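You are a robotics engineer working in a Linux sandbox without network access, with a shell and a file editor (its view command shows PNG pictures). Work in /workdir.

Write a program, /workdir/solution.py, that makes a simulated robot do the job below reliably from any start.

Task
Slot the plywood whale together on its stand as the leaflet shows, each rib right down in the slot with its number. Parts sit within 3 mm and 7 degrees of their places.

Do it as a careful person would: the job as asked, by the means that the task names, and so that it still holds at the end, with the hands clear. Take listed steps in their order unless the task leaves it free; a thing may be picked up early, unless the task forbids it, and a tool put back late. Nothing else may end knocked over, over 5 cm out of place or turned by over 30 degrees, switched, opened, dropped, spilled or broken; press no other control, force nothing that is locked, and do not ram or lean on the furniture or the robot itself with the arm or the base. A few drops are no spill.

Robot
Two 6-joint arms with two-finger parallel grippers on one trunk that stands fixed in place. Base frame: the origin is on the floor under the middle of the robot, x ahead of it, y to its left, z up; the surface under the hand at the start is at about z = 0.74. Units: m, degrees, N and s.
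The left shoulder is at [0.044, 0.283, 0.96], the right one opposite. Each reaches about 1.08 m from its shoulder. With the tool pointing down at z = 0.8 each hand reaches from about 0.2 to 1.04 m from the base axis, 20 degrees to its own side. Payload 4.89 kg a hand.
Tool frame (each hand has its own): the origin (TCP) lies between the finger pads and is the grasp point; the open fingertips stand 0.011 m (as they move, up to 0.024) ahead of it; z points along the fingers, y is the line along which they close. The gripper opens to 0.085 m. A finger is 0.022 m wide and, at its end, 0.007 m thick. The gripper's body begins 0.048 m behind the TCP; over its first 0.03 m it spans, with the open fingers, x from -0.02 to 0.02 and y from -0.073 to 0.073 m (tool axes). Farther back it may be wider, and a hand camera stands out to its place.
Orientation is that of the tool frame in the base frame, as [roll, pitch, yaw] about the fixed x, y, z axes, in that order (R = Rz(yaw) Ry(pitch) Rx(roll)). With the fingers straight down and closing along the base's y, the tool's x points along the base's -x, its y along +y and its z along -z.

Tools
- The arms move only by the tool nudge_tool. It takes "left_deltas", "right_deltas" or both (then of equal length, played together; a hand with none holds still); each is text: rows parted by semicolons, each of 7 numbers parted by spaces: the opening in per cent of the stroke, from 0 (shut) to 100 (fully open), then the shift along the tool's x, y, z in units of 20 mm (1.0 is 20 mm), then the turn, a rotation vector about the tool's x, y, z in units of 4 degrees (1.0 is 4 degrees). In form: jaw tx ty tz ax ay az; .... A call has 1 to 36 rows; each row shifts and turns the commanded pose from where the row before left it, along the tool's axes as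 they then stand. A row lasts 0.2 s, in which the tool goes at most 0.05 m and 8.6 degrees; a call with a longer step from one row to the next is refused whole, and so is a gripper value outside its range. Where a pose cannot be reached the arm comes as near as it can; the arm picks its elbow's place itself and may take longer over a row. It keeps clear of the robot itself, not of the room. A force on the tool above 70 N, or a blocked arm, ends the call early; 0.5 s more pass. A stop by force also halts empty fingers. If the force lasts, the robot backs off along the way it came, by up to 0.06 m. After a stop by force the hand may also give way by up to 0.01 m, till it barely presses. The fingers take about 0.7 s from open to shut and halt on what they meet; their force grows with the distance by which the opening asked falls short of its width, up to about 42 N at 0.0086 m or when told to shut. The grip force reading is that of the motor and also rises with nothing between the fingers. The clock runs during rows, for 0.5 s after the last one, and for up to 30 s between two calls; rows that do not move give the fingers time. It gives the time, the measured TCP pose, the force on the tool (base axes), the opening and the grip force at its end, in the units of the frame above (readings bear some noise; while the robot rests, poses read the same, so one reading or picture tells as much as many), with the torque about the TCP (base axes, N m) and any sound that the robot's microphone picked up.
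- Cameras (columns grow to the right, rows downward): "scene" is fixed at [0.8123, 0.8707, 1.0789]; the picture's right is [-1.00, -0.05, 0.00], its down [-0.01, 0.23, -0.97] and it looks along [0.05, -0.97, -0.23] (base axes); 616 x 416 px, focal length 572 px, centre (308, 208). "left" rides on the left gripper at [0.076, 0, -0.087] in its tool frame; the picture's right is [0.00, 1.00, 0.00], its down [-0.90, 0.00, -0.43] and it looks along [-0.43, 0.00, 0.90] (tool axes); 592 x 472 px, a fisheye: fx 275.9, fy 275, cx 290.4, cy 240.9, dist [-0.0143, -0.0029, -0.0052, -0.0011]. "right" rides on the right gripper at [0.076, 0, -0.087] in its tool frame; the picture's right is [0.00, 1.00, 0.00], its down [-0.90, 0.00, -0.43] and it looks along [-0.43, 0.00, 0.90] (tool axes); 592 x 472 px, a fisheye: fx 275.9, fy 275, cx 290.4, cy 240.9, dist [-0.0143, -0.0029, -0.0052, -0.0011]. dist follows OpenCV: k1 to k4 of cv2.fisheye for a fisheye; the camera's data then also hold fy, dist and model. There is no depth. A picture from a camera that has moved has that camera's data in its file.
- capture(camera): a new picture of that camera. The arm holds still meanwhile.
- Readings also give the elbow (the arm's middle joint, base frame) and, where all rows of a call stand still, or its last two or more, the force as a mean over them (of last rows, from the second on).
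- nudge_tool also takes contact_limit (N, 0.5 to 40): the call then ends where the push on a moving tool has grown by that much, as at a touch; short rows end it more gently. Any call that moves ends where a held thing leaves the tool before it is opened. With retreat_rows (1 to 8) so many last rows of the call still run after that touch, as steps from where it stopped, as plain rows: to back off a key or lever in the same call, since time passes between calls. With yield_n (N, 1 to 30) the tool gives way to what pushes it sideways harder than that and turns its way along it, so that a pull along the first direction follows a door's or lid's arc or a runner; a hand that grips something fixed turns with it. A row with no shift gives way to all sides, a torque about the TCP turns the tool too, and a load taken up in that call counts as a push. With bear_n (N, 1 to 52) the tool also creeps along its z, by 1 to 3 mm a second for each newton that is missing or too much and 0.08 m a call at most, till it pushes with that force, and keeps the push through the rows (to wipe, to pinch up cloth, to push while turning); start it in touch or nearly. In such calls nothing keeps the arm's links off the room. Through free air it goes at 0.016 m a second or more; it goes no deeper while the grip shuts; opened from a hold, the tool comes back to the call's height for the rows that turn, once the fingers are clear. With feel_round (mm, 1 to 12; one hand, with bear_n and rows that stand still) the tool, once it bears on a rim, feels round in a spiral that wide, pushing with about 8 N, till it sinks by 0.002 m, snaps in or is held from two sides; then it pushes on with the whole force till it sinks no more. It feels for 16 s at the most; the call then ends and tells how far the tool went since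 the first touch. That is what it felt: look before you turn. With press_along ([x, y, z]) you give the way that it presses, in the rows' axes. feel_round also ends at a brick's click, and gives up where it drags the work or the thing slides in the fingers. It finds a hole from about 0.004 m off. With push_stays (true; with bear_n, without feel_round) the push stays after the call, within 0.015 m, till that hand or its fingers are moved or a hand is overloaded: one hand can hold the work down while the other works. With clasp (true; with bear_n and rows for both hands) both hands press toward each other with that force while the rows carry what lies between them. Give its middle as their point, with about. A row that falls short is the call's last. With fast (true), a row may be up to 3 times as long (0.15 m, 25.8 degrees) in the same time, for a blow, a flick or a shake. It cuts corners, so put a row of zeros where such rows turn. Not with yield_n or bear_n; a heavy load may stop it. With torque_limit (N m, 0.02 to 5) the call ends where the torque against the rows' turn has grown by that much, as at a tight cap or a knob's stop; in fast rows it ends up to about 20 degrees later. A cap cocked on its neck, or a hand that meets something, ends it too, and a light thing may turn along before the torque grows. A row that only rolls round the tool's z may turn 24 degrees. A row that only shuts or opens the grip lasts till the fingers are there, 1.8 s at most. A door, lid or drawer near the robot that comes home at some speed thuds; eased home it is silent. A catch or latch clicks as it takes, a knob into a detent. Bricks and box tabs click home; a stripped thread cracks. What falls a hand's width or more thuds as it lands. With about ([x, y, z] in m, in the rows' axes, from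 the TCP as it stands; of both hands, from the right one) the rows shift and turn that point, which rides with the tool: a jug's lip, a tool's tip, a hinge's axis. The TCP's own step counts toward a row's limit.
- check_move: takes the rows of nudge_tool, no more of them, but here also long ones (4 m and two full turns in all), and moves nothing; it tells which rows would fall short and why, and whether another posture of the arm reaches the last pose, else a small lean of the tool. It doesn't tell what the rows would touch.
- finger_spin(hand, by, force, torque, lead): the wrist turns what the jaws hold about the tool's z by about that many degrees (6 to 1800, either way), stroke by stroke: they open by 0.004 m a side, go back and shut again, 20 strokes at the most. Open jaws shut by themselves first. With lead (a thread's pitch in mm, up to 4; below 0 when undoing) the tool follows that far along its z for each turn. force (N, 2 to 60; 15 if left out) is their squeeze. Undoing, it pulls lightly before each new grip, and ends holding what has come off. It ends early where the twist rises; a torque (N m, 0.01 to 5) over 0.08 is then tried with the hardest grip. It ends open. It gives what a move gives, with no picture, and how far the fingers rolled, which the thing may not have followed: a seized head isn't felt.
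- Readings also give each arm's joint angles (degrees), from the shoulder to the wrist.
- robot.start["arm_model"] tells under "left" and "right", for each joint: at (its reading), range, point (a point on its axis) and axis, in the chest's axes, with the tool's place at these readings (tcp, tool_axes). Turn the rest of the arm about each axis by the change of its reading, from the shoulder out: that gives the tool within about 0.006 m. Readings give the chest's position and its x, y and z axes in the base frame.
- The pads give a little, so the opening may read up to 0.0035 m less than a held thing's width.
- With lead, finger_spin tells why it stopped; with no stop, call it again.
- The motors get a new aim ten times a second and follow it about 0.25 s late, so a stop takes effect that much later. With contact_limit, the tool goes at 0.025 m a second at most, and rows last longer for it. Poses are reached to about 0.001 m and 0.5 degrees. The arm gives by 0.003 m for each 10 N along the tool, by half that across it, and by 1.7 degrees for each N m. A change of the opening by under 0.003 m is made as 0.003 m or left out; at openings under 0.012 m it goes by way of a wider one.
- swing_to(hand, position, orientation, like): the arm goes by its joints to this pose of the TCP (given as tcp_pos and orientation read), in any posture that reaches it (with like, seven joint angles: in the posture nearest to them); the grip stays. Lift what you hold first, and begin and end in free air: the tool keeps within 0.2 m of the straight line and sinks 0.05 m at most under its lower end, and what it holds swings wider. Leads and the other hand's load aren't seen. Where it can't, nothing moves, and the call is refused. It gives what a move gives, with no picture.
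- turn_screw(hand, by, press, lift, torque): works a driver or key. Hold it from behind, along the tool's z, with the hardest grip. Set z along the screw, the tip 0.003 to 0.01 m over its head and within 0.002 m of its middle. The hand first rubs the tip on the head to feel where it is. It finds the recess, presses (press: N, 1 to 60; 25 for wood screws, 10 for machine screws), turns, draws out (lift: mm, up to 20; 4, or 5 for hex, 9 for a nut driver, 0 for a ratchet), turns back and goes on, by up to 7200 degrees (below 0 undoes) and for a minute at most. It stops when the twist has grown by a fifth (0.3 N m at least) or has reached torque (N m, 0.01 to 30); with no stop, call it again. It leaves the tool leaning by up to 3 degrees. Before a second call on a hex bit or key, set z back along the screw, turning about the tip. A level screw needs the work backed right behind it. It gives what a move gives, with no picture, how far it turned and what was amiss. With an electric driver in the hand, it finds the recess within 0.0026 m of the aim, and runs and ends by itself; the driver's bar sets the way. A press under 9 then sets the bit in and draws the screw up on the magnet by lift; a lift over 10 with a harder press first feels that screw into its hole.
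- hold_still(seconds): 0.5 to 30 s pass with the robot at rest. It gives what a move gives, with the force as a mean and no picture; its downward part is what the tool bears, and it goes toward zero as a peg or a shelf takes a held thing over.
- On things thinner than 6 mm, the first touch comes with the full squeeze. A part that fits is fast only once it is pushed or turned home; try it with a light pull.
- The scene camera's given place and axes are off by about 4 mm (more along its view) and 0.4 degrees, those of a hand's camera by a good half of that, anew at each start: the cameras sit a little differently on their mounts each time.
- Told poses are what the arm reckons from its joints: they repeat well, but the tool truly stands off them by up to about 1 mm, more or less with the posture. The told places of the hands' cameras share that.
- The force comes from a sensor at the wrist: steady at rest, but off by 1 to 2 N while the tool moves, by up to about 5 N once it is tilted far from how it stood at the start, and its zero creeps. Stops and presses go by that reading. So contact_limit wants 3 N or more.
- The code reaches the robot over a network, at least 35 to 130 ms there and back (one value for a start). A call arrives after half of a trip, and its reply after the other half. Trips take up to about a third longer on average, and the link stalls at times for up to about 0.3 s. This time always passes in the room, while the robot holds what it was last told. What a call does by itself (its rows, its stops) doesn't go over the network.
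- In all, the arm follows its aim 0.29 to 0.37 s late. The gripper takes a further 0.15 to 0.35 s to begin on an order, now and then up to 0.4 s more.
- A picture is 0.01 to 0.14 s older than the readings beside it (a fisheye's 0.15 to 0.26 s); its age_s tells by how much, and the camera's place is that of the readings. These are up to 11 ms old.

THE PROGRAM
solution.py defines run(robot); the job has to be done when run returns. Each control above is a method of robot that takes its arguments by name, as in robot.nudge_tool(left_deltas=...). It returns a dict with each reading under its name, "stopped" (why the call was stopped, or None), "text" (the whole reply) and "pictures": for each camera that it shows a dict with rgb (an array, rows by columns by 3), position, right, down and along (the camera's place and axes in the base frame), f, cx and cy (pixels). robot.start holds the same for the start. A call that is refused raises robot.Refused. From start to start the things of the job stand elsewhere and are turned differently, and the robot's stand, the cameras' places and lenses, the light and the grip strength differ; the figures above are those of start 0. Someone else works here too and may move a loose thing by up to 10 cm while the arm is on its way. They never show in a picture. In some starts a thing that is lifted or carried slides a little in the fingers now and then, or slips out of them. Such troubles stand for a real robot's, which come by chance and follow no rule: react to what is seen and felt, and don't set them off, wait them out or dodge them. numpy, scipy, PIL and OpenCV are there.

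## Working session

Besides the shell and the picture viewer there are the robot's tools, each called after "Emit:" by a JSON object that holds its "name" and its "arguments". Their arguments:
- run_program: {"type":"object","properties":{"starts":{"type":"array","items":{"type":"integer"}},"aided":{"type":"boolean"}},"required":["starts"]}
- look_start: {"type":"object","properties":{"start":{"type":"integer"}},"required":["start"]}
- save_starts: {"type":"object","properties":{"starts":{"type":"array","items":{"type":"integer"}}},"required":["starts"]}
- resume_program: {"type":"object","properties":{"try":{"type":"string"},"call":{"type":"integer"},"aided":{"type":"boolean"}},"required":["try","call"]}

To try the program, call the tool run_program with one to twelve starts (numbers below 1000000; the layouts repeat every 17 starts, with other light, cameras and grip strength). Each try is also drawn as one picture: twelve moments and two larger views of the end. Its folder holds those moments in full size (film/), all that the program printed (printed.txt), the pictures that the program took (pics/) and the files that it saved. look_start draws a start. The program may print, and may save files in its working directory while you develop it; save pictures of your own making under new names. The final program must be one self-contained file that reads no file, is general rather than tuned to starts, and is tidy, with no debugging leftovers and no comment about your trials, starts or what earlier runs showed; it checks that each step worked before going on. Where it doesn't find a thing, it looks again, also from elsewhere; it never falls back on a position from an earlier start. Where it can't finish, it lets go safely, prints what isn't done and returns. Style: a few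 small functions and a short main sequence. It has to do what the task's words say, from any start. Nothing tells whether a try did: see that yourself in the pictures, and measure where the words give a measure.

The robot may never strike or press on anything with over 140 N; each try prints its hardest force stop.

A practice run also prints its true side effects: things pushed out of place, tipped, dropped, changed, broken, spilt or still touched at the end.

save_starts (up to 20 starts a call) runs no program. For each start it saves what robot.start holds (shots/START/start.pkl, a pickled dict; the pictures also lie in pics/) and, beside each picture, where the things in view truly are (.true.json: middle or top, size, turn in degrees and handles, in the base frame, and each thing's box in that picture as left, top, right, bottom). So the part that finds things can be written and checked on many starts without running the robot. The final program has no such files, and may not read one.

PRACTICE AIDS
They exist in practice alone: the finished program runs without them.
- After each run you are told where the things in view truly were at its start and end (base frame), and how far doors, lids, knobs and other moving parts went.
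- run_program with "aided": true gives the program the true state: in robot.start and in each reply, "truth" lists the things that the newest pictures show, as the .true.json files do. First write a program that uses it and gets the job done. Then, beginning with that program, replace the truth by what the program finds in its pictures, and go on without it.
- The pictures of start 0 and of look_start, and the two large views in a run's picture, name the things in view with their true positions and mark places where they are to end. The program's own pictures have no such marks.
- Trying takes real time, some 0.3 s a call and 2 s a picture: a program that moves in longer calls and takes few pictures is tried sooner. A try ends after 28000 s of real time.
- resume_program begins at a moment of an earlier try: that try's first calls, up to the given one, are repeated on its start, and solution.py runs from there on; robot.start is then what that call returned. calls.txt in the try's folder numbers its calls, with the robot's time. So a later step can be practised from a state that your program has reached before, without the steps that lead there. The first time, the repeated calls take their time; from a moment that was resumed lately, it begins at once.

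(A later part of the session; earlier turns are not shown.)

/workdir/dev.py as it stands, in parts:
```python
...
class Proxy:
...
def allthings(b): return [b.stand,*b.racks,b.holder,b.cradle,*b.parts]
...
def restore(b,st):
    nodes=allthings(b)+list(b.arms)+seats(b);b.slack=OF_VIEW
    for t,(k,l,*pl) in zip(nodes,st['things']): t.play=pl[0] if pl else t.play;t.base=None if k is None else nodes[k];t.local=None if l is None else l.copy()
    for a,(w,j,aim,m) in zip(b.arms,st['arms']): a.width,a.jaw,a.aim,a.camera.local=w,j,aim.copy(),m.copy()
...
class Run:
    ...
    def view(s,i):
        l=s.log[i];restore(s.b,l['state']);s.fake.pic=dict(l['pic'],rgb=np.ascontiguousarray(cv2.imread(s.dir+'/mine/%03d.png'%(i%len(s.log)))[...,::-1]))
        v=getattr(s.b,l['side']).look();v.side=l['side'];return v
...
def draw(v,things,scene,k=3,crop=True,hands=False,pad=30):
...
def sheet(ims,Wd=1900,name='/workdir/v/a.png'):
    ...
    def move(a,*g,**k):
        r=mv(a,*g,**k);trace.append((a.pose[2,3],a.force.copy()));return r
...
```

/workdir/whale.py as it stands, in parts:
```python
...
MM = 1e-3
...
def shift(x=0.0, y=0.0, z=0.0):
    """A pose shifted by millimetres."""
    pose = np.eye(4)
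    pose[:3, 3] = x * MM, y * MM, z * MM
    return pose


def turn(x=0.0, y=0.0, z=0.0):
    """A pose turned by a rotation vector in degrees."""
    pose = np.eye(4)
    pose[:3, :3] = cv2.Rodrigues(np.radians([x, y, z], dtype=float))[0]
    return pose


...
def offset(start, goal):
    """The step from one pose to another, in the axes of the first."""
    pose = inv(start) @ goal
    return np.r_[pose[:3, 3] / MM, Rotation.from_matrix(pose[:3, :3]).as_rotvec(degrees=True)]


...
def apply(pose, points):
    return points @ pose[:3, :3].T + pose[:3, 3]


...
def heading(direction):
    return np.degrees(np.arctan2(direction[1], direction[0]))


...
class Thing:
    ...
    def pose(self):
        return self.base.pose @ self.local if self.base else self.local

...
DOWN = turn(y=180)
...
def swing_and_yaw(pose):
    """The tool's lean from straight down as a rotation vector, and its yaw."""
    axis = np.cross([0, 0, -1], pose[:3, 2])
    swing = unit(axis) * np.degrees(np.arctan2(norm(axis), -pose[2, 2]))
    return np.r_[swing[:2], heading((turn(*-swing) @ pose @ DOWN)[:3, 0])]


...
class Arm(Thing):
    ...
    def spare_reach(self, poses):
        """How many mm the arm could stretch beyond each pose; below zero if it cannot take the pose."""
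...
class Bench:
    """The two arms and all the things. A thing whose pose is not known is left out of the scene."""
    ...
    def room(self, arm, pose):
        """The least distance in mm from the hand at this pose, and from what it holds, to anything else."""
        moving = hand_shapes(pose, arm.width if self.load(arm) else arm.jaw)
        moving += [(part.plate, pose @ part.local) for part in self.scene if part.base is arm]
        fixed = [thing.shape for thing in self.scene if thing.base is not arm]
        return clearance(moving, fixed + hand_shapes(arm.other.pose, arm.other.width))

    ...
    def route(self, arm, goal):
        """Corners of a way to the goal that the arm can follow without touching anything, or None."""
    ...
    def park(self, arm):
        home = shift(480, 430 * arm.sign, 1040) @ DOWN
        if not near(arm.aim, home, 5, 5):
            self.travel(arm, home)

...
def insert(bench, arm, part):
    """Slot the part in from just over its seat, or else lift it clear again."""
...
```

Emit:
{"name": "run_program", "arguments": {"starts": [28,38], "aided": true}}

```text
start 28: the program ran to its end; ended at 529 s after 260 calls; force stops 0; side effects: none; picture: runs/026_start28/film.png
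truly, at the start (base frame, m): whale stand middle [0.76, 0.037, 0.752], turned -73.0 degrees; forked post middle [0.699, 0.37, 0.788], turned 5.0 degrees; forked post middle [0.681, -0.204, 0.788], turned -1.0 degrees; whale spine middle [0.939, 0.107, 0.798], turned -90.0 degrees; whale rib middle [0.851, 0.361, 0.793], turned 5.0 degrees; whale rib middle [0.829, -0.295, 0.791], turned -1.0 degrees; whale rib middle [0.756, -0.195, 0.788], turned -1.0 degrees; whale rib middle [0.785, 0.254, 0.785], turned 5.0 degrees; whale rib middle [0.831, -0.187, 0.782], turned -1.0 degrees; whale rib middle [0.86, 0.253, 0.778], turned 5.0 degrees; whale rib middle [0.754, -0.3, 0.775], turned -1.0 degrees; whale rib middle [0.776, 0.359, 0.771], turned 5.0 degrees; whale rib middle [0.679, -0.294, 0.768], turned -1.0 degrees; whale rib middle [0.706, 0.297, 0.764], turned 5.0 degrees; water spout middle [0.712, 0.231, 0.779], turned 5.0 degrees; tail fluke middle [1.045, -0.169, 0.757], turned 23.0 degrees
truly, at the end (base frame, m): whale stand middle [0.759, 0.036, 0.752], turned -73.0 degrees; forked post middle [0.786, -0.051, 0.792], turned -73.0 degrees; forked post middle [0.731, 0.123, 0.792], turned -73.0 degrees; whale spine middle [0.763, 0.021, 0.849], turned -73.0 degrees; whale rib middle [0.728, 0.135, 0.839], turned -73.0 degrees; whale rib middle [0.735, 0.111, 0.838], turned 107.0 degrees; whale rib middle [0.756, -0.195, 0.788], turned -1.0 degrees; whale rib middle [0.785, 0.254, 0.785], turned 5.0 degrees; whale rib middle [0.831, -0.187, 0.782], turned -1.0 degrees; whale rib middle [0.86, 0.253, 0.778], turned 5.0 degrees; whale rib middle [0.754, -0.3, 0.775], turned -1.0 degrees; whale rib middle [0.776, 0.359, 0.771], turned 5.0 degrees; whale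 rib middle [0.679, -0.294, 0.768], turned -1.0 degrees; whale rib middle [0.706, 0.297, 0.764], turned 5.0 degrees; water spout middle [0.712, 0.231, 0.779], turned 5.0 degrees; tail fluke middle [1.045, -0.169, 0.757], turned 23.0 degrees
Stopped: the rib 2 could not be fitted
Not done: rib 2, rib 3, rib 4, rib 5, rib 6, rib 7, rib 8, rib 9, rib 10, spout, fluke

start 38: the program ran to its end; ended at 556 s after 230 calls; force stops 0; side effects: none; picture: runs/026_start38/film.png
truly, at the start (base frame, m): whale stand middle [0.85, -0.111, 0.752], turned -107.0 degrees; forked post middle [0.698, 0.222, 0.788], turned 19.0 degrees; forked post middle [0.725, -0.379, 0.788], turned -16.0 degrees; whale spine middle [0.984, -0.109, 0.798], turned -90.0 degrees; whale rib middle [0.847, 0.248, 0.793], turned 19.0 degrees; whale rib middle [0.846, -0.504, 0.791], turned -16.0 degrees; whale rib middle [0.8, -0.39, 0.788], turned -16.0 degrees; whale rib middle [0.808, 0.129, 0.785], turned 19.0 degrees; whale rib middle [0.875, -0.401, 0.782], turned -16.0 degrees; whale rib middle [0.882, 0.146, 0.778], turned 19.0 degrees; whale rib middle [0.772, -0.491, 0.775], turned -16.0 degrees; whale rib middle [0.774, 0.229, 0.771], turned 19.0 degrees; whale rib middle [0.701, -0.466, 0.768], turned -16.0 degrees; whale rib middle [0.721, 0.153, 0.764], turned 19.0 degrees; water spout middle [0.742, 0.089, 0.779], turned 19.0 degrees; tail fluke middle [1.068, -0.421, 0.757], turned 14.0 degrees
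truly, at the end (base frame, m): whale stand middle [0.85, -0.111, 0.752], turned -107.0 degrees; forked post middle [0.824, -0.198, 0.792], turned 73.0 degrees; forked post middle [0.876, -0.024, 0.792], turned -107.0 degrees; whale spine middle [0.846, -0.126, 0.849], turned -107.0 degrees; whale rib middle [0.88, -0.012, 0.839], turned -107.0 degrees; whale rib middle [0.872, -0.036, 0.838], turned 73.0 degrees; whale rib middle [0.8, -0.39, 0.788], turned -16.0 degrees; whale rib middle [0.808, 0.129, 0.785], turned 19.0 degrees; whale rib middle [0.875, -0.401, 0.782], turned -16.0 degrees; whale rib middle [0.882, 0.146, 0.778], turned 19.0 degrees; whale rib middle [0.772, -0.491, 0.775], turned -16.0 degrees; whale rib middle [0.774, 0.229, 0.771], turned 19.0 degrees; whale rib middle [0.701, -0.466, 0.768], turned -16.0 degrees; whale rib middle [0.721, 0.153, 0.764], turned 19.0 degrees; water spout middle [0.742, 0.089, 0.779], turned 19.0 degrees; tail fluke middle [1.068, -0.421, 0.757], turned 14.0 degrees
rib 2: the right hand cannot get at the rib 2
rib 2: the right arm did not get there: fell short
rib 2: the right hand cannot get at the rib 2
rib 2: the right arm did not get there: fell short
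rib 2: the right arm did not get there: fell short
Stopped: the rib 2 could not be fitted
Not done: rib 2, rib 3, rib 4, rib 5, rib 6, rib 7, rib 8, rib 9, rib 10, spout, fluke
```

```bash
cd /workdir; for d in runs/026*; do echo == $d; cat $d/printed.txt | tail -20; grep -c . $d/dev.txt; grep -E '^(post|spine|fluke)' $d/dev.txt; done
```

```text
== runs/026_start28
Stopped: the rib 2 could not be fitted
Not done: rib 2, rib 3, rib 4, rib 5, rib 6, rib 7, rib 8, rib 9, rib 10, spout, fluke
92
post 1 #27 t=48 23:32:10
post 2 #60 t=128 23:33:17
spine #89 t=180 23:34:12
== runs/026_start38
rib 2: the right hand cannot get at the rib 2
rib 2: the right arm did not get there: fell short
rib 2: the right hand cannot get at the rib 2
rib 2: the right arm did not get there: fell short
rib 2: the right arm did not get there: fell short
Stopped: the rib 2 could not be fitted
Not done: rib 2, rib 3, rib 4, rib 5, rib 6, rib 7, rib 8, rib 9, rib 10, spout, fluke
85
post 1 #27 t=51 23:32:10
post 2 #54 t=128 23:33:09
spine #82 t=180 23:34:02
```

```bash
cd /workdir; cut -c1-210 runs/026_start28/dev.txt | head -75; echo; grep -A14 '^rib 2' runs/026_start38/dev.txt | cut -c1-210
```

```text
  find holder True [937.9 185.7 746. ] yaw -0.13 zrow vs truth [-1. -0.  1.]
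  find cradle True [1043.8 -169.6  740. ] yaw -67.03  vs truth [-3. -1.  0.]
  find stand True [758.5  36.1 752. ] yaw -73.13 zro vs truth [-2. -1. -0.]
  find rack True [ 755.7 -245.7  746. ] yaw -1.09 z 
  find rack True [779.8 309.  746. ] yaw 5.19 zrow  
survey #27  ['-0.0 -0.1 1.6 -0.2 0.1 0.1', '-0.8 0.6 2.2 -0.0 0.3 0.1'] missing []
post 1 #27 t=48 23:32:10
  confirm #30 [12] post 1 0.83 moved -0.0 0.0 0.5 -0.0 0.0 0.0  
  grip right swing [ 0. -0. 89.] at [ 1. 60. -0.] lean 0 spare 264
  confirm #32 [12, 13] post 1 0.83/0.95 moved -0.0 0.0 -0.0 -0.0 0.0 0.1  
  picked #36 right F -0.8 -0.2 0.4 w 6.0
  confirm #40 [14, 15] post 1 0.56/0.97 stand 0.62/0.74 moved -0.0 -0.5 -0.3 0.2 2.1 0.1  
  confirm #43 [16, 17] post 1 0.70/0.97 stand 0.58/0.78 moved 0.2 0.0 -0.1 -0.1 0.1 0.1  
    lower #47 -0.0 15.9 -0.4 -0.0 -0.2 -0.2 -> 0.2 6.2 0.1 F 0.3 -0.2 0.7 True
    lower #48 0.2 6.2 0.1 -0.0 -0.2 -0.2 -> 0.3 3.5 -0.2 F -0.2 -0.7 0.5 True
    press #56 2.7:3 2.2:8 1.5:10 0.9:14 -0.2:16 -0.7:19 -0.7:23 -0.6:1 side 2
  placed #60  stand [760.   36.4 752. ] yaw -72.83 zro
  confirm #60 [18, 19] post 1 0.75/0.89 stand 0.59/0.86 moved 0.3 0.3 -0.0 -0.2 0.0 -0.6  SEAT 0.2 -0.4 0.0 0.1 -0.2 0.1
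post 2 #60 t=128 23:33:17
  confirm #63 [20] post 2 0.84 moved -0.0 0.0 -0.3 -0.1 0.0 -0.2  
  grip left swing [ 0.  0. 95.] at [ 1. 60. -0.] lean 0 spare 278
  confirm #65 [20, 21] post 2 0.85/0.93 moved -0.0 0.0 0.1 -0.1 0.0 0.1  
  picked #69 left F 0.0 -0.5 -0.6 w 6.0
  confirm #73 [22, 23] post 2 0.77/0.97 stand 0.66/0.66 moved -0.4 -0.1 0.4 0.1 -0.3 0.3  
  confirm #76 [24, 25] post 2 0.95/0.99 stand 0.61/0.68 moved -0.0 0.1 0.1 -0.1 0.1 -0.1  
    lower #82 0.0 16.3 0.5 0.2 0.2 -0.2 -> 0.1 13.9 0.4 F 0.2 -0.5 0.9 False
   # 83 nudge_tool STOPPED stopped in row 3 (left hand): it sank and bears again, or is held from two sides; the commanded pose is now the measured one
    FEEL #83 clock: 174.2 left_tcp_pos: [0.7844, -0.0508, 0.8252] left_orientation: [-179.9, -0.1, -162.3] left_wrist_force: [-0.8, -0.2, 1.6] left_mean force: [-0.24, -0.13, 3.85] left_moment: [0.0, -0.07, 0.0
    lower #83 0.6 -0.2 -0.3 0.2 0.1 -0.1 -> 0.6 -0.2 -0.3 F -0.8 -0.2 1.6 True
    press #85 -0.2:6 -0.2:1 side 2
  placed #89  stand [758.9  36.8 752. ] yaw -72.54 zro
  confirm #89 [26, 27] post 2 0.92/0.89 stand 0.61/0.68 moved 0.3 0.4 0.1 0.2 0.0 -0.2  SEAT 0.3 0.2 -0.4 -0.0 0.1 0.1
spine #89 t=180 23:34:12
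  confirm #92 [28] spine 0.81 moved -0.1 0.1 -0.0 -0.2 0.1 0.0  
  grip left swing [-7. -5. 89.] at [-12.  39.  -0.] lean 6 spare 30
  confirm #94 [28, 29] spine 0.81/0.81 moved 0.0 -0.0 0.1 0.1 0.0 0.1  
  picked #98 left F -0.5 -0.2 -0.7 w 6.0
  confirm #102 [30, 31] spine 0.85/0.92 post 1 0.91/0.00 post 2 0.92/0.70 moved -0.1 0.1 -1.6 -0.4 -0.2 0.1  
  confirm #105 [32, 33] spine 0.83/0.87 post 1 0.93/0.00 post 2 0.93/0.69 moved -0.2 0.1 -0.1 -0.1 0.0 0.0  
    lower #111 -0.3 36.3 0.3 0.1 -0.2 0.2 -> -0.2 27.0 0.1 F 0.0 -0.3 -0.9 True
    lower #112 -0.2 27.0 0.1 0.1 -0.2 0.2 -> 0.0 4.0 -0.1 F -0.2 -0.9 -0.8 True
    press #116 2.0:-1 0.4:3 0.3:7 0.4:0 side 2
  placed #120  stand [758.8  37.  751.9] yaw -72.55 zro
  confirm #120 [34, 35] spine 0.79/0.91 post 1 0.82/0.25 post 2 0.93/0.77 moved -0.4 -0.0 -0.0 -0.5 0.1 -0.1  SEAT -0.2 0.3 0.6 -0.5 -0.1 -0.0
rib 1 #120 t=228 23:35:03
  confirm #123 [36] rib 1 0.91 moved 0.0 -0.0 -0.3 0.0 -0.0 -0.2  
  grip left swing [-0.  0. 95.] at [-18.  37.  -0.] lean 0 spare 128
  confirm #125 [36, 37] rib 1 0.91/0.99 moved -0.0 0.0 0.1 0.0 0.0 0.1  
  picked #129 left F 0.2 0.0 -0.9 w 6.0
  confirm #133 [38, 39] rib 1 0.90/0.92 spine 0.96/0.88 moved -1.3 -0.1 -0.3 -0.0 -0.1 -0.2  
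  confirm #136 [40, 41] rib 1 0.89/0.97 spine 0.96/0.89 moved 0.4 0.4 0.3 -0.1 -0.2 -0.1  
    lower #138 0.6 89.9 0.1 -0.2 -0.0 -0.3 -> 0.2 79.5 -0.0 F 0.9 -0.2 -0.7 True
    lower #141 0.2 79.5 -0.0 -0.2 -0.0 -0.3 -> 0.1 3.6 -0.3 F 0.5 -0.4 -1.0 True
    press #145 1.5:-1 -0.5:3 -0.6:6 -0.4:1 side 1
  placed #149  stand [759.3  36.6 751.9] yaw -72.80 zro
  confirm #149 [42, 43] rib 1 0.91/0.89 spine 0.94/0.91 moved 0.2 -0.4 -0.1 -0.2 0.1 -0.0  SEAT -0.1 -0.8 -0.2 0.0 0.0 -0.1
rib 2 #149 t=286 23:36:00
  confirm #152 [44] rib 2 0.91 moved -0.0 -0.0 -0.1 -0.1 -0.0 -0.4  
  grip right swing [  0.  -0. -91.] at [-18.  41.  -0.] lean 0 spare 136
  confirm #154 [44, 45] rib 2 0.91/0.94 moved -0.0 0.0 -0.1 -0.1 0.1 0.2  
  picked #158 right F -1.2 -0.1 -1.3 w 6.0
  confirm #162 [46, 47] rib 2 0.84/0.88 spine 0.76/0.89 moved 0.7 -0.6 -1.5 0.2 -0.5 -0.2  
  confirm #165 [48, 49] rib 2 0.79/0.84 spine 0.87/0.88 moved 0.5 0.1 -0.1 0.2 -0.1 -0.2  
    lower #167 -0.1 85.1 -0.6 0.0 -0.1 -0.2 -> -0.2 75.4 -0.5 F -0.7 0.4 0.5 True
    lower #168 -0.2 75.4 -0.5 0.0 -0.1 -0.2 -> -1.4 3.3 -1.0 F -0.2 0.3 0.2 True
    press #172 1.2:0 0.1:3 -0.1:8 0.4:1 side 1
  placed #176  stand [758.9  35.6 751.9] yaw -72.60 zro
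  confirm #176 [50, 51] rib 2 0.37/0.76 spine 0.79/0.93 moved 2.2 -2.9 0.7 0.0 -0.3 -0.1  SEAT 0.6 -2.5 -0.7 0.1 -0.4 -0.2
    press #181 -1.7:-0 -1.6:-0 side 1
  PUSH_HOME #182 
  confirm #186 [52, 53] rib 2 0.98/0.94 spine 0.81/0.93 moved 0.1 0.2 -1.4 -1.1 -0.6 -0.4  SEAT 0.7 -2.3 -2.1 -1.0 -1.0 -0.7
    press #192 -0.8:2 -1.1:6 -0.9:2 side 1
  PUSH_HOME #193 
  confirm #197 [54, 55] rib 2 0.99/0.94 spine 0.81/0.93 moved 0.0 -0.1 -0.1 -0.3 -0.2 -0.4  SEAT 0.7 -2.4 -2.2 -1.3 -1.2 -1.1
    press #203 -0.4:-0 -1.7:3 -1.6:0 side 1

rib 2 #142 t=297 23:36:04
  confirm #145 [44] rib 2 0.93 moved 0.0 -0.1 -0.2 -0.1 -0.0 -0.3  
  grip right swing [ -10.    2. -106.] at [-20.  39.  -0.] lean 0 spare 118
  confirm #147 [44, 45] rib 2 0.94/0.95 moved -0.0 -0.1 -0.1 -0.0 -0.1 -0.4  
  picked #151 right F -0.8 0.6 -0.3 w 6.1
  confirm #155 [46, 47] rib 2 0.91/0.94 spine 0.88/0.83 moved -0.9 -0.2 -1.0 0.5 0.0 0.2  
  confirm #158 [48, 49] rib 2 0.79/0.82 spine 0.91/0.85 moved 0.5 0.3 0.3 -0.2 -0.3 -0.5  
    lower #163 -0.8 85.2 -0.3 0.1 0.2 0.1 -> -0.1 75.3 -1.0 F -0.1 0.4 -0.5 True
    lower #164 -0.1 75.3 -1.0 0.1 0.2 0.1 -> 1.0 2.3 -1.7 F -1.3 0.3 -0.7 True
    press #168 0.6:-0 -0.7:3 -0.7:6 -0.6:0 side 3
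  placed #172  stand [ 849.8 -111.7  751.7] yaw -106.56
  confirm #172 [50, 51] rib 2 1.00/0.92 spine 0.93/0.86 moved 0.4 -2.5 0.3 -0.0 0.0 -0.1  SEAT 1.6 -3.2 -0.6 0.2 0.3 -0.0
  PUSH_HOME #173 TROUBLE the right hand cannot get at the rib 2
  confirm #177 [52, 53] rib 2 1.00/0.95 spine 0.70/0.93 moved -0.6 1.0 -1.1 -1.0 -0.4 0.0  SEAT 1.1 -2.2 -1.6 -0.9 -0.1 -0.0
    press #183 0.6:2 0.5:7 0.6:1 side 1
```

```bash
cd /workdir; grep -o 'rib [0-9]* .*seat \[.*' runs/020_start32/dev.txt | sed 's/ .*seat/ /' | head -20; cat > ov.py <<'E'
from dev import *
# usage: ov.py run state_index names(comma) view indices...
R=Run(sys.argv[1]);V=[R.view(int(i)) for i in sys.argv[4:]];b=R.b;restore(b,R.log[int(sys.argv[2])]['state'])
T=[t for t in allthings(b) if t.name in sys.argv[3].split(',')]
sheet([draw(v,T,b.scene,k=float(os.environ.get('K',4)),pad=int(os.environ.get('PAD',60))) for v in V],Wd=1700)
E
python ov.py 026_start28 54 "rib 2" 50 51 52 53
```

```text
rib  [ 0.1 -0.1  0.  -0.  -0.  -0. ]
rib  [ 0.  -0.4 -0.2  0.  -0.2 -0. ]
rib  [ 0.   0.   0.1  0.  -0.1  0. ]
rib  [-0.1  0.1  0.  -0.4  0.2 -0.1]
rib  [-0.1  0.1  0.1 -0.1 -0.   0. ]
rib  [-0.1  0.1  0.  -0.1 -0.2 -0. ]
rib  [ 0.  -0.  -0.1  0.2  0.3  0. ]
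rib  [ 0.1 -0.1 -0.   0.2  0.4  0.1]
rib  [ 0.1  0.  -0.1  0.   0.2  0. ]
rib  [-0.   0.   0.  -0.1  0.   0. ]
```

View /workdir/v/a.png

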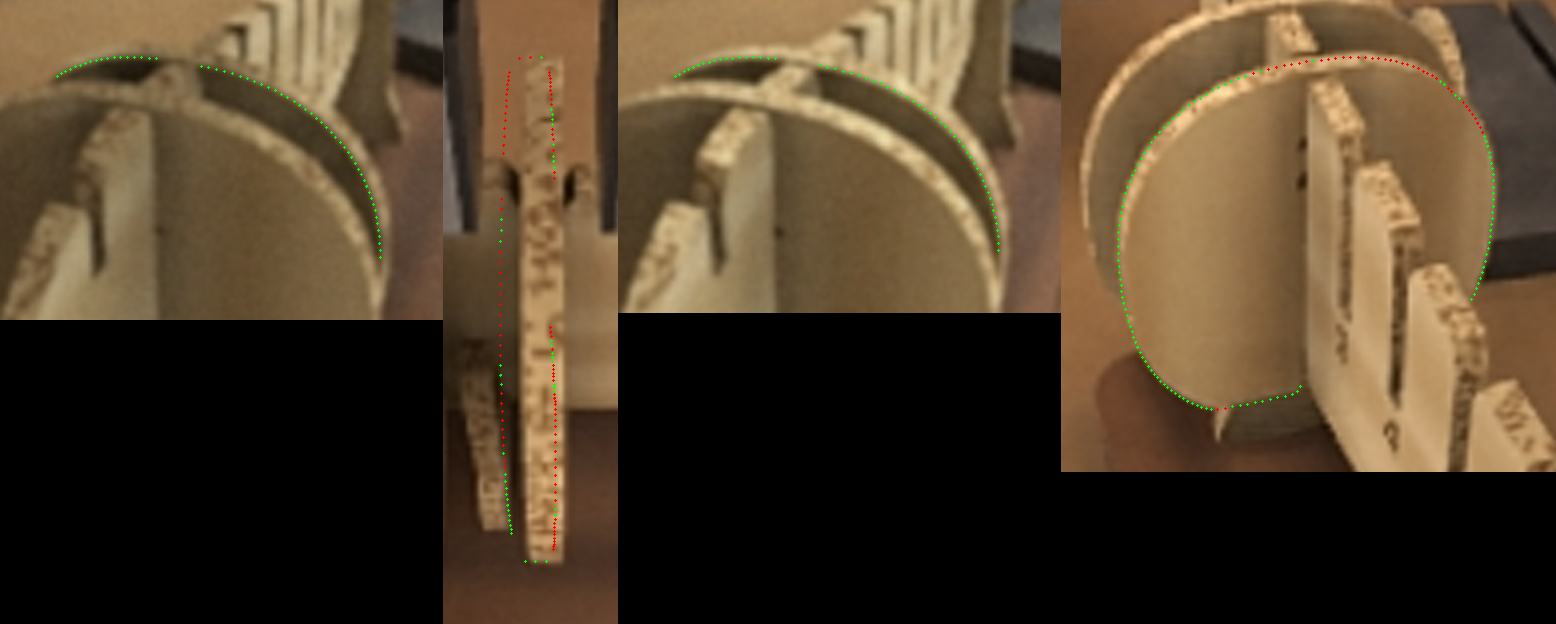

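```bash
cd /workdir; tail -22 runs/026_start38/dev.txt | cut -c1-200; sed -n '183,232p' runs/026_start38/calls.txt | tr '\n' ';'; python - <<'E'
from dev import *
R=Run('026_start38')
for i in range(52,len(R.log)):
    v=R.view(i);b=R.b
    print(i,R.log[i]['call'],[(a.name,(a.pose[:3,3]*1e3).round(0),swing_and_yaw(a.pose).round(0),offset(a.aim,a.pose).round(1)) for a in b.arms if a.name==v.side])
E
```

```text
    press #168 0.6:-0 -0.7:3 -0.7:6 -0.6:0 side 3
  placed #172  stand [ 849.8 -111.7  751.7] yaw -106.56
  confirm #172 [50, 51] rib 2 1.00/0.92 spine 0.93/0.86 moved 0.4 -2.5 0.3 -0.0 0.0 -0.1  SEAT 1.6 -3.2 -0.6 0.2 0.3 -0.0
  PUSH_HOME #173 TROUBLE the right hand cannot get at the rib 2
  confirm #177 [52, 53] rib 2 1.00/0.95 spine 0.70/0.93 moved -0.6 1.0 -1.1 -1.0 -0.4 0.0  SEAT 1.1 -2.2 -1.6 -0.9 -0.1 -0.0
    press #183 0.6:2 0.5:7 0.6:1 side 1
  PUSH_HOME #184 
  confirm #188 [54, 55] rib 2 0.90/0.75 spine 0.86/0.90 moved 0.7 -0.4 -1.8 0.1 -0.9 0.3  SEAT 1.7 -2.6 -3.4 -0.7 -1.1 0.3
  PUSH_HOME #190 TROUBLE the right arm did not get there: fell short
  confirm #194 [56, 57] rib 2 1.00/0.82 spine 0.82/0.92 moved -0.5 0.2 0.8 -0.2 0.5 0.1  SEAT 1.2 -2.4 -2.6 -0.9 -0.6 0.4
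    press #199 -1.4:0 -1.4:0 side 0
  PUSH_HOME #200 
  confirm #204 [58, 59] rib 2 0.85/0.74 spine 0.86/0.91 moved 0.6 -0.2 -1.0 0.2 -0.6 0.4  SEAT 1.8 -2.5 -3.6 -0.7 -1.2 0.8
  PUSH_HOME #205 TROUBLE the right hand cannot get at the rib 2
  confirm #209 [60, 61] rib 2 1.00/0.76 spine 0.82/0.93 moved -0.5 0.2 0.9 -0.2 0.5 0.1  SEAT 1.3 -2.3 -2.7 -0.9 -0.7 0.9
  PUSH_HOME #211 TROUBLE the right arm did not get there: fell short
  confirm #215 [62, 63] rib 2 1.00/0.80 spine 0.69/0.94 moved -0.0 0.2 0.2 0.1 0.1 -0.1  SEAT 1.2 -2.1 -2.5 -0.7 -0.6 0.8
  PUSH_HOME #217 TROUBLE the right arm did not get there: fell short
  confirm #221 [64, 65] rib 2 1.00/0.77 spine 0.67/0.94 moved 0.0 -0.0 0.0 -0.1 0.1 -0.0  SEAT 1.3 -2.1 -2.5 -0.8 -0.5 0.8
    press #228 -0.3:2 -0.6:6 -0.6:10 -0.2:2 side 1
  PUSH_HOME #229 
  GAVE UP #229 TROUBLE the rib 2 could not be fitted
183 397.5 s nudge_tool;184 399.7 s nudge_tool;185 404.5 s nudge_tool;186 404.6 s capture;187 412.3 s nudge_tool;188 412.4 s capture;189 417.6 s nudge_tool;190 424.3 s nudge_tool;191 429.2 s nudge_tool;192 429.4 s capture;193 433.1 s nudge_tool;194 433.3 s capture;195 438.6 s nudge_tool;196 446.8 s nudge_tool;197 448.8 s nudge_tool;198 450.3 s nudge_tool;199 451.4 s nudge_tool;200 453.7 s nudge_tool;201 458.5 s nudge_tool;202 458.6 s capture;203 466.2 s nudge_tool;204 466.4 s capture;205 471.5 s nudge_tool;206 476.7 s nudge_tool;207 476.8 s capture;208 478.8 s nudge_tool;209 478.9 s capture;210 484.2 s nudge_tool;211 492.6 s nudge_tool;212 497.5 s nudge_tool;213 497.7 s capture;214 503.7 s nudge_tool;215 503.9 s capture;216 508.9 s nudge_tool;217 517.1 s nudge_tool;218 521.8 s nudge_tool;219 522.0 s capture;220 528.0 s nudge_tool;221 528.2 s capture;222 533.3 s nudge_tool;223 541.4 s nudge_tool;224 543.4 s nudge_tool;225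 544.9 s nudge_tool;226 546.4 s nudge_tool;227 547.8 s nudge_tool;228 549.0 s nudge_tool;229 551.4 s nudge_tool;230 556.3 s nudge_tool;52 175 [('left', array([867.,  77., 969.]), array([-61.,  -4., -87.]), array([-2.4,  1.3, -1.7, -0.1,  0.3,  0.1]))]
53 177 [('right', array([ 820., -109.,  987.]), array([ 40., -30.,  53.]), array([-0.1, -0.8,  1.8, -0. , -0. ,  0.1]))]
54 186 [('left', array([817.,  35., 990.]), array([-39., -31., -52.]), array([-1.9,  0.7, -1.2,  0.1, -0. ,  0.4]))]
55 188 [('right', array([ 820., -107.,  990.]), array([ 39., -29.,  53.]), array([-3.1, -0.6,  0.9, -0.1,  0.6,  0.4]))]
56 192 [('left', array([868.,  54., 990.]), array([-49.,  -3., -87.]), array([-1.3,  1. , -1.2, -0.2,  0.1, -0. ]))]
57 194 [('right', array([ 818., -108.,  988.]), array([ 40., -30.,  53.]), array([-0.6,  0.5, -0.2,  0. , -0. , -0.1]))]
58 202 [('left', array([817.,  34., 990.]), array([-39., -31., -52.]), array([-2.7,  0.7, -0.8, -0.2,  0.2,  0.1]))]
59 204 [('right', array([ 819., -109.,  989.]), array([ 39., -30.,  53.]), array([-1.6, -1.1,  0.6,  0. ,  0.2,  0.3]))]
60 207 [('left', array([869.,  54., 989.]), array([-49.,  -3., -87.]), array([-1.1,  1.5, -0.8,  0.1,  0.1,  0.1]))]
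61 209 [('right', array([ 820., -108.,  989.]), array([ 39., -30.,  53.]), array([-1.7, -0.8,  0.6,  0.1,  0.2,  0.4]))]
62 213 [('left', array([867.,  76., 969.]), array([-61.,  -3., -87.]), array([-2.6,  1.2, -0.6, -0. ,  0.2,  0.3]))]
63 215 [('right', array([ 818., -108.,  988.]), array([ 40., -30.,  53.]), array([-0.4,  0.6,  0.1, -0.1, -0.1,  0.2]))]
64 219 [('left', array([866.,  77., 969.]), array([-61.,  -4., -87.]), array([-2.1,  0.8, -1.1, -0.1,  0.2,  0.2]))]
65 221 [('right', array([ 818., -109.,  989.]), array([ 40., -30.,  53.]), array([-0.9, -0.2, -0.4,  0.1, -0.1,  0.1]))]
```

View /workdir/runs/026_start38/film.png

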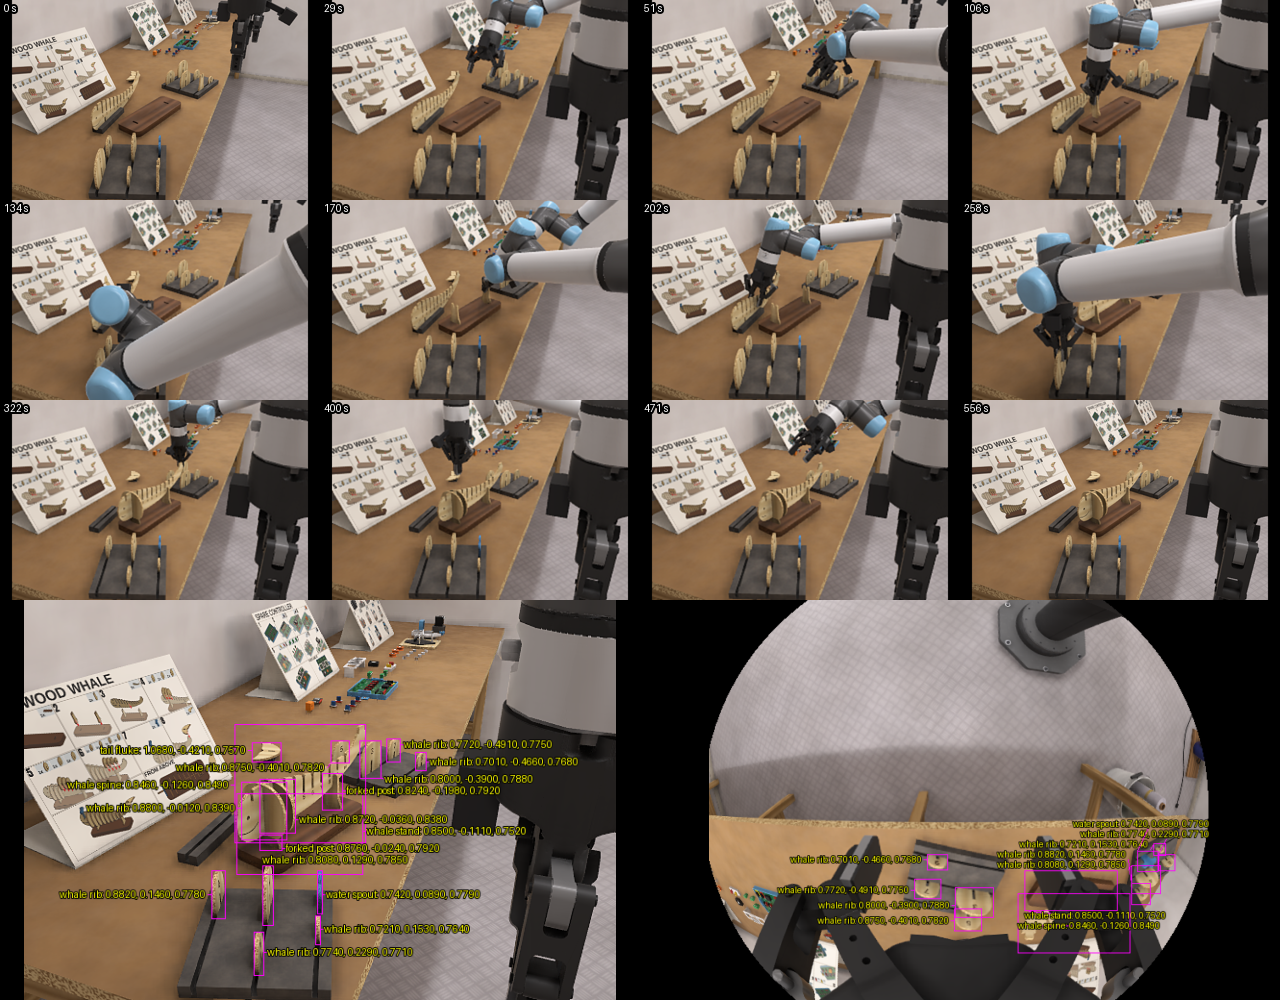

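```bash
cd /workdir; cat kin.py | head -50; python - <<'E'
from dev import *
R=Run('026_start38')
for i in (55,57,61,63,65):
    R.view(i);b=R.b;a=b.right;part=b.ribs[1]
    b.left.local=b.left.aim=shift(480,430,1040)@DOWN
    rim, middle = apply(part.pose, part.plate.points), apply(part.pose, np.zeros(3))
    top = shift(*middle[:2] / MM, rim[norm((rim - middle)[:, :2], axis=1) < 9 * MM, 2].max() / MM + 4);a.jaw=0
    for yaw in (0,90,180):
        pose=top @ turn(z=heading(b.stand.pose[:3, 0]) + yaw) @ DOWN @ shift(z=-24)
        r=b.route(a,shift(z=45)@pose)
        print(i,yaw,'%.1f'%b.room(a,pose),r and [((p[:3,3]*1e3).round(0),swing_and_yaw(p).round(0)) for p in r])
E
```

```text
import numpy as np,pickle
from scipy.spatial.transform import Rotation as Rot
from scipy.optimize import least_squares
np.set_printoptions(precision=4,suppress=True,linewidth=200)
def fk(m,q,chest=np.array([0,0,.96])):
    R=np.eye(3);t=np.zeros(3)
    for i in range(7):
        a=np.array(m['axis'][i]);n=np.linalg.norm(a)
        if n<.5: continue
        Ri=Rot.from_rotvec(a/n*np.radians(q[i]-m['at'][i])).as_matrix();p=np.array(m['point'][i])
        t=t+R@(p-Ri@p);R=R@Ri
    return R@np.array(m['tcp'])+t+chest,R@np.array(m['tool_axes']).T
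def down(yaw,pitch=0,roll=0):
    return Rot.from_euler('z',yaw,degrees=True).as_matrix()@np.diag([-1.,1,-1])@Rot.from_euler('yx',[pitch,roll],degrees=True).as_matrix()
def ik(side,p,R,flip=1):
    s=1 if side=='left' else -1
    B=np.array([.06,.42*s,.96]);z=R[:,2];W=p-.242*z-B
    rho=np.hypot(*W[:2]);az=np.arctan2(W[1],W[0])+s*np.arcsin(.134/rho)
    er=np.array([np.cos(az),np.sin(az),0]);n=np.array([-np.sin(az),np.cos(az),0])
    a=np.cross(z,n);a*=flip/np.linalg.norm(a)
    W4=W-.1*a;r,h=W4@er,W4[2];d=np.hypot(r,h)
    c=np.clip((d*d-.425**2-.392**2)/(2*.425*.392),-1,1);q4=np.arccos(c)
    q2=np.arctan2(r,h)-np.arctan2(.392*np.sin(q4),.425+.392*np.cos(q4))
    q5=q2+q4-np.arctan2(-a[2],a@er)
    q6=np.arccos(np.clip(-s*z@n,-1,1))*flip
    y0=np.cross(a,z);q7=np.arctan2(-R[:,1]@a,R[:,1]@y0)
    return .817-d,np.degrees([-s*az,q2,0,q4,q5,q6,s*q7])
55 0 1.0 [(array([ 818., -109.,  988.]), array([ 40., -30.,  53.])), (array([ 818., -109.,  988.]), array([ 40., -30.,  53.])), (array([824., -35., 988.]), array([  -0.,    0., -107.])), (array([824., -35., 954.]), array([  -0.,    0., -107.])), (array([874., -35., 954.]), array([  -0.,    0., -107.]))]
55 90 1.5 [(array([ 818., -109.,  988.]), array([ 40., -30.,  53.])), (array([ 818., -109.,  988.]), array([ 40., -30.,  53.])), (array([824., -35., 988.]), array([ -0.,  -0., -17.])), (array([824., -35., 954.]), array([ -0.,  -0., -17.])), (array([874., -35., 954.]), array([ -0.,  -0., -17.]))]
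55 180 1.0 [(array([ 818., -109.,  988.]), array([ 40., -30.,  53.])), (array([ 818., -109.,  988.]), array([ 40., -30.,  53.])), (array([824., -35., 988.]), array([ 0., -0., 73.])), (array([824., -35., 954.]), array([ 0., -0., 73.])), (array([874., -35., 954.]), array([ 0., -0., 73.]))]
57 0 0.5 None
57 90 1.1 None
57 180 0.5 None
61 0 0.5 None
61 90 1.0 None
61 180 0.5 None
63 0 0.8 [(array([ 818., -109.,  988.]), array([ 40., -30.,  53.])), (array([ 818., -109.,  988.]), array([ 40., -30.,  53.])), (array([824., -34., 988.]), array([  -0.,    0., -107.])), (array([824., -34., 954.]), array([  -0.,    0., -107.])), (array([874., -34., 954.]), array([  -0.,    0., -107.]))]
63 90 1.5 [(array([ 818., -109.,  988.]), array([ 40., -30.,  53.])), (array([ 818., -109.,  988.]), array([ 40., -30.,  53.])), (array([824., -34., 988.]), array([ -0.,  -0., -17.])), (array([824., -34., 954.]), array([ -0.,  -0., -17.])), (array([874., -34., 954.]), array([ -0.,  -0., -17.]))]
63 180 0.8 [(array([ 818., -109.,  988.]), array([ 40., -30.,  53.])), (array([ 818., -109.,  988.]), array([ 40., -30.,  53.])), (array([824., -34., 988.]), array([ 0., -0., 73.])), (array([824., -34., 954.]), array([ 0., -0., 73.])), (array([874., -34., 954.]), array([ 0., -0., 73.]))]
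65 0 1.1 [(array([ 818., -109.,  988.]), array([ 40., -30.,  53.])), (array([ 818., -109.,  988.]), array([ 40., -30.,  53.])), (array([824., -34., 988.]), array([  -0.,    0., -107.])), (array([824., -34., 954.]), array([  -0.,    0., -107.])), (array([874., -34., 954.]), array([  -0.,    0., -107.]))]
65 90 1.8 [(array([ 818., -109.,  988.]), array([ 40., -30.,  53.])), (array([ 818., -109.,  988.]), array([ 40., -30.,  53.])), (array([824., -34., 988.]), array([ -0.,  -0., -17.])), (array([824., -34., 954.]), array([ -0.,  -0., -17.])), (array([874., -34., 954.]), array([ -0.,  -0., -17.]))]
65 180 1.1 [(array([ 818., -109.,  988.]), array([ 40., -30.,  53.])), (array([ 818., -109.,  988.]), array([ 40., -30.,  53.])), (array([824., -34., 988.]), array([ 0., -0., 73.])), (array([824., -34., 954.]), array([ 0., -0., 73.])), (array([874., -34., 954.]), array([ 0., -0., 73.]))]
```

```bash
cd /workdir; cat > solution.py <<'E'
import sys; sys.path.insert(0,'/workdir')
import dev,whale
from dev import *
def run(robot):
    r=dev.Proxy(robot);b=Bench(r);a=b.right
    b.park(b.left)
    for yaw in (-17,-107):
        P=lambda x,y,z,s=(0,0),w=yaw: shift(x,y,z)@turn(*s)@turn(z=w)@DOWN
        a.move(P(818,-109,988,(40,-30),53),rest=1);a.jaw=0
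        for way in ([P(824,-35,988),P(824,-35,954),P(874,-35,954)],[P(874,-35,909)]):
            res=a.move(*way,rest=1)
            print(yaw,res,offset(way[-1],a.pose),[a.spare_reach(p).round() for p in way],r.last['right_joint angles'],r.last['clock'],r.last['text'][-300:] if res else '')
        a.jaw=85
E
```

```text
(no output)
```

Emit:
{"name": "run_program", "arguments": {"starts": [38], "aided": true}}

```text
start 38: the program ran to its end; ended at 27 s after 7 calls; force stops 0; side effects: none; picture: runs/027_start38/film.png
truly, at the start (base frame, m): whale stand middle [0.85, -0.111, 0.752], turned -107.0 degrees; forked post middle [0.698, 0.222, 0.788], turned 19.0 degrees; forked post middle [0.725, -0.379, 0.788], turned -16.0 degrees; whale spine middle [0.984, -0.109, 0.798], turned -90.0 degrees; whale rib middle [0.847, 0.248, 0.793], turned 19.0 degrees; whale rib middle [0.846, -0.504, 0.791], turned -16.0 degrees; whale rib middle [0.8, -0.39, 0.788], turned -16.0 degrees; whale rib middle [0.808, 0.129, 0.785], turned 19.0 degrees; whale rib middle [0.875, -0.401, 0.782], turned -16.0 degrees; whale rib middle [0.882, 0.146, 0.778], turned 19.0 degrees; whale rib middle [0.772, -0.491, 0.775], turned -16.0 degrees; whale rib middle [0.774, 0.229, 0.771], turned 19.0 degrees; whale rib middle [0.701, -0.466, 0.768], turned -16.0 degrees; whale rib middle [0.721, 0.153, 0.764], turned 19.0 degrees; water spout middle [0.742, 0.089, 0.779], turned 19.0 degrees; tail fluke middle [1.068, -0.421, 0.757], turned 14.0 degrees
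truly, at the end (base frame, m): whale stand middle [0.85, -0.111, 0.752], turned -107.0 degrees; forked post middle [0.698, 0.222, 0.788], turned 19.0 degrees; forked post middle [0.725, -0.379, 0.788], turned -16.0 degrees; whale spine middle [0.984, -0.109, 0.798], turned -90.0 degrees; whale rib middle [0.847, 0.248, 0.793], turned 19.0 degrees; whale rib middle [0.846, -0.504, 0.791], turned -16.0 degrees; whale rib middle [0.8, -0.39, 0.788], turned -16.0 degrees; whale rib middle [0.808, 0.129, 0.785], turned 19.0 degrees; whale rib middle [0.875, -0.401, 0.782], turned -16.0 degrees; whale rib middle [0.882, 0.146, 0.778], turned 19.0 degrees; whale rib middle [0.772, -0.491, 0.775], turned -16.0 degrees; whale rib middle [0.774, 0.229, 0.771], turned 19.0 degrees; whale rib middle [0.701, -0.466, 0.768], turned -16.0 degrees; whale rib middle [0.721, 0.153, 0.764], turned 19.0 degrees; water spout middle [0.742, 0.089, 0.779], turned 19.0 degrees; tail fluke middle [1.068, -0.421, 0.757], turned 14.0 degrees
-17 None [ 6.36 -2.47  0.3  -0.3  -0.2  -0.1 ] [np.float64(25.0), np.float64(36.0), np.float64(-8.0)] [16.8, 72.5, 0.0, 1.5, 74.4, 89.9, 33.7] 12.8 
-17 None [ 6.81 -2.71  0.5  -0.2  -0.2  -0.1 ] [np.float64(4.0)] [16.8, 66.9, 0.0, 19.6, 86.8, 89.9, 33.7] 14.3 
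-107 None [-2.94 -6.53  0.1  -0.2   0.2   0.1 ] [np.float64(25.0), np.float64(36.0), np.float64(-8.0)] [16.8, 72.2, 0.0, 2.2, 74.7, 89.9, 124.0] 25.4 
-107 None [-2.77 -7.    0.6  -0.1   0.1   0.1 ] [np.float64(4.0)] [16.8, 67.1, 0.0, 19.3, 86.5, 90.0, 124.0] 26.9
```

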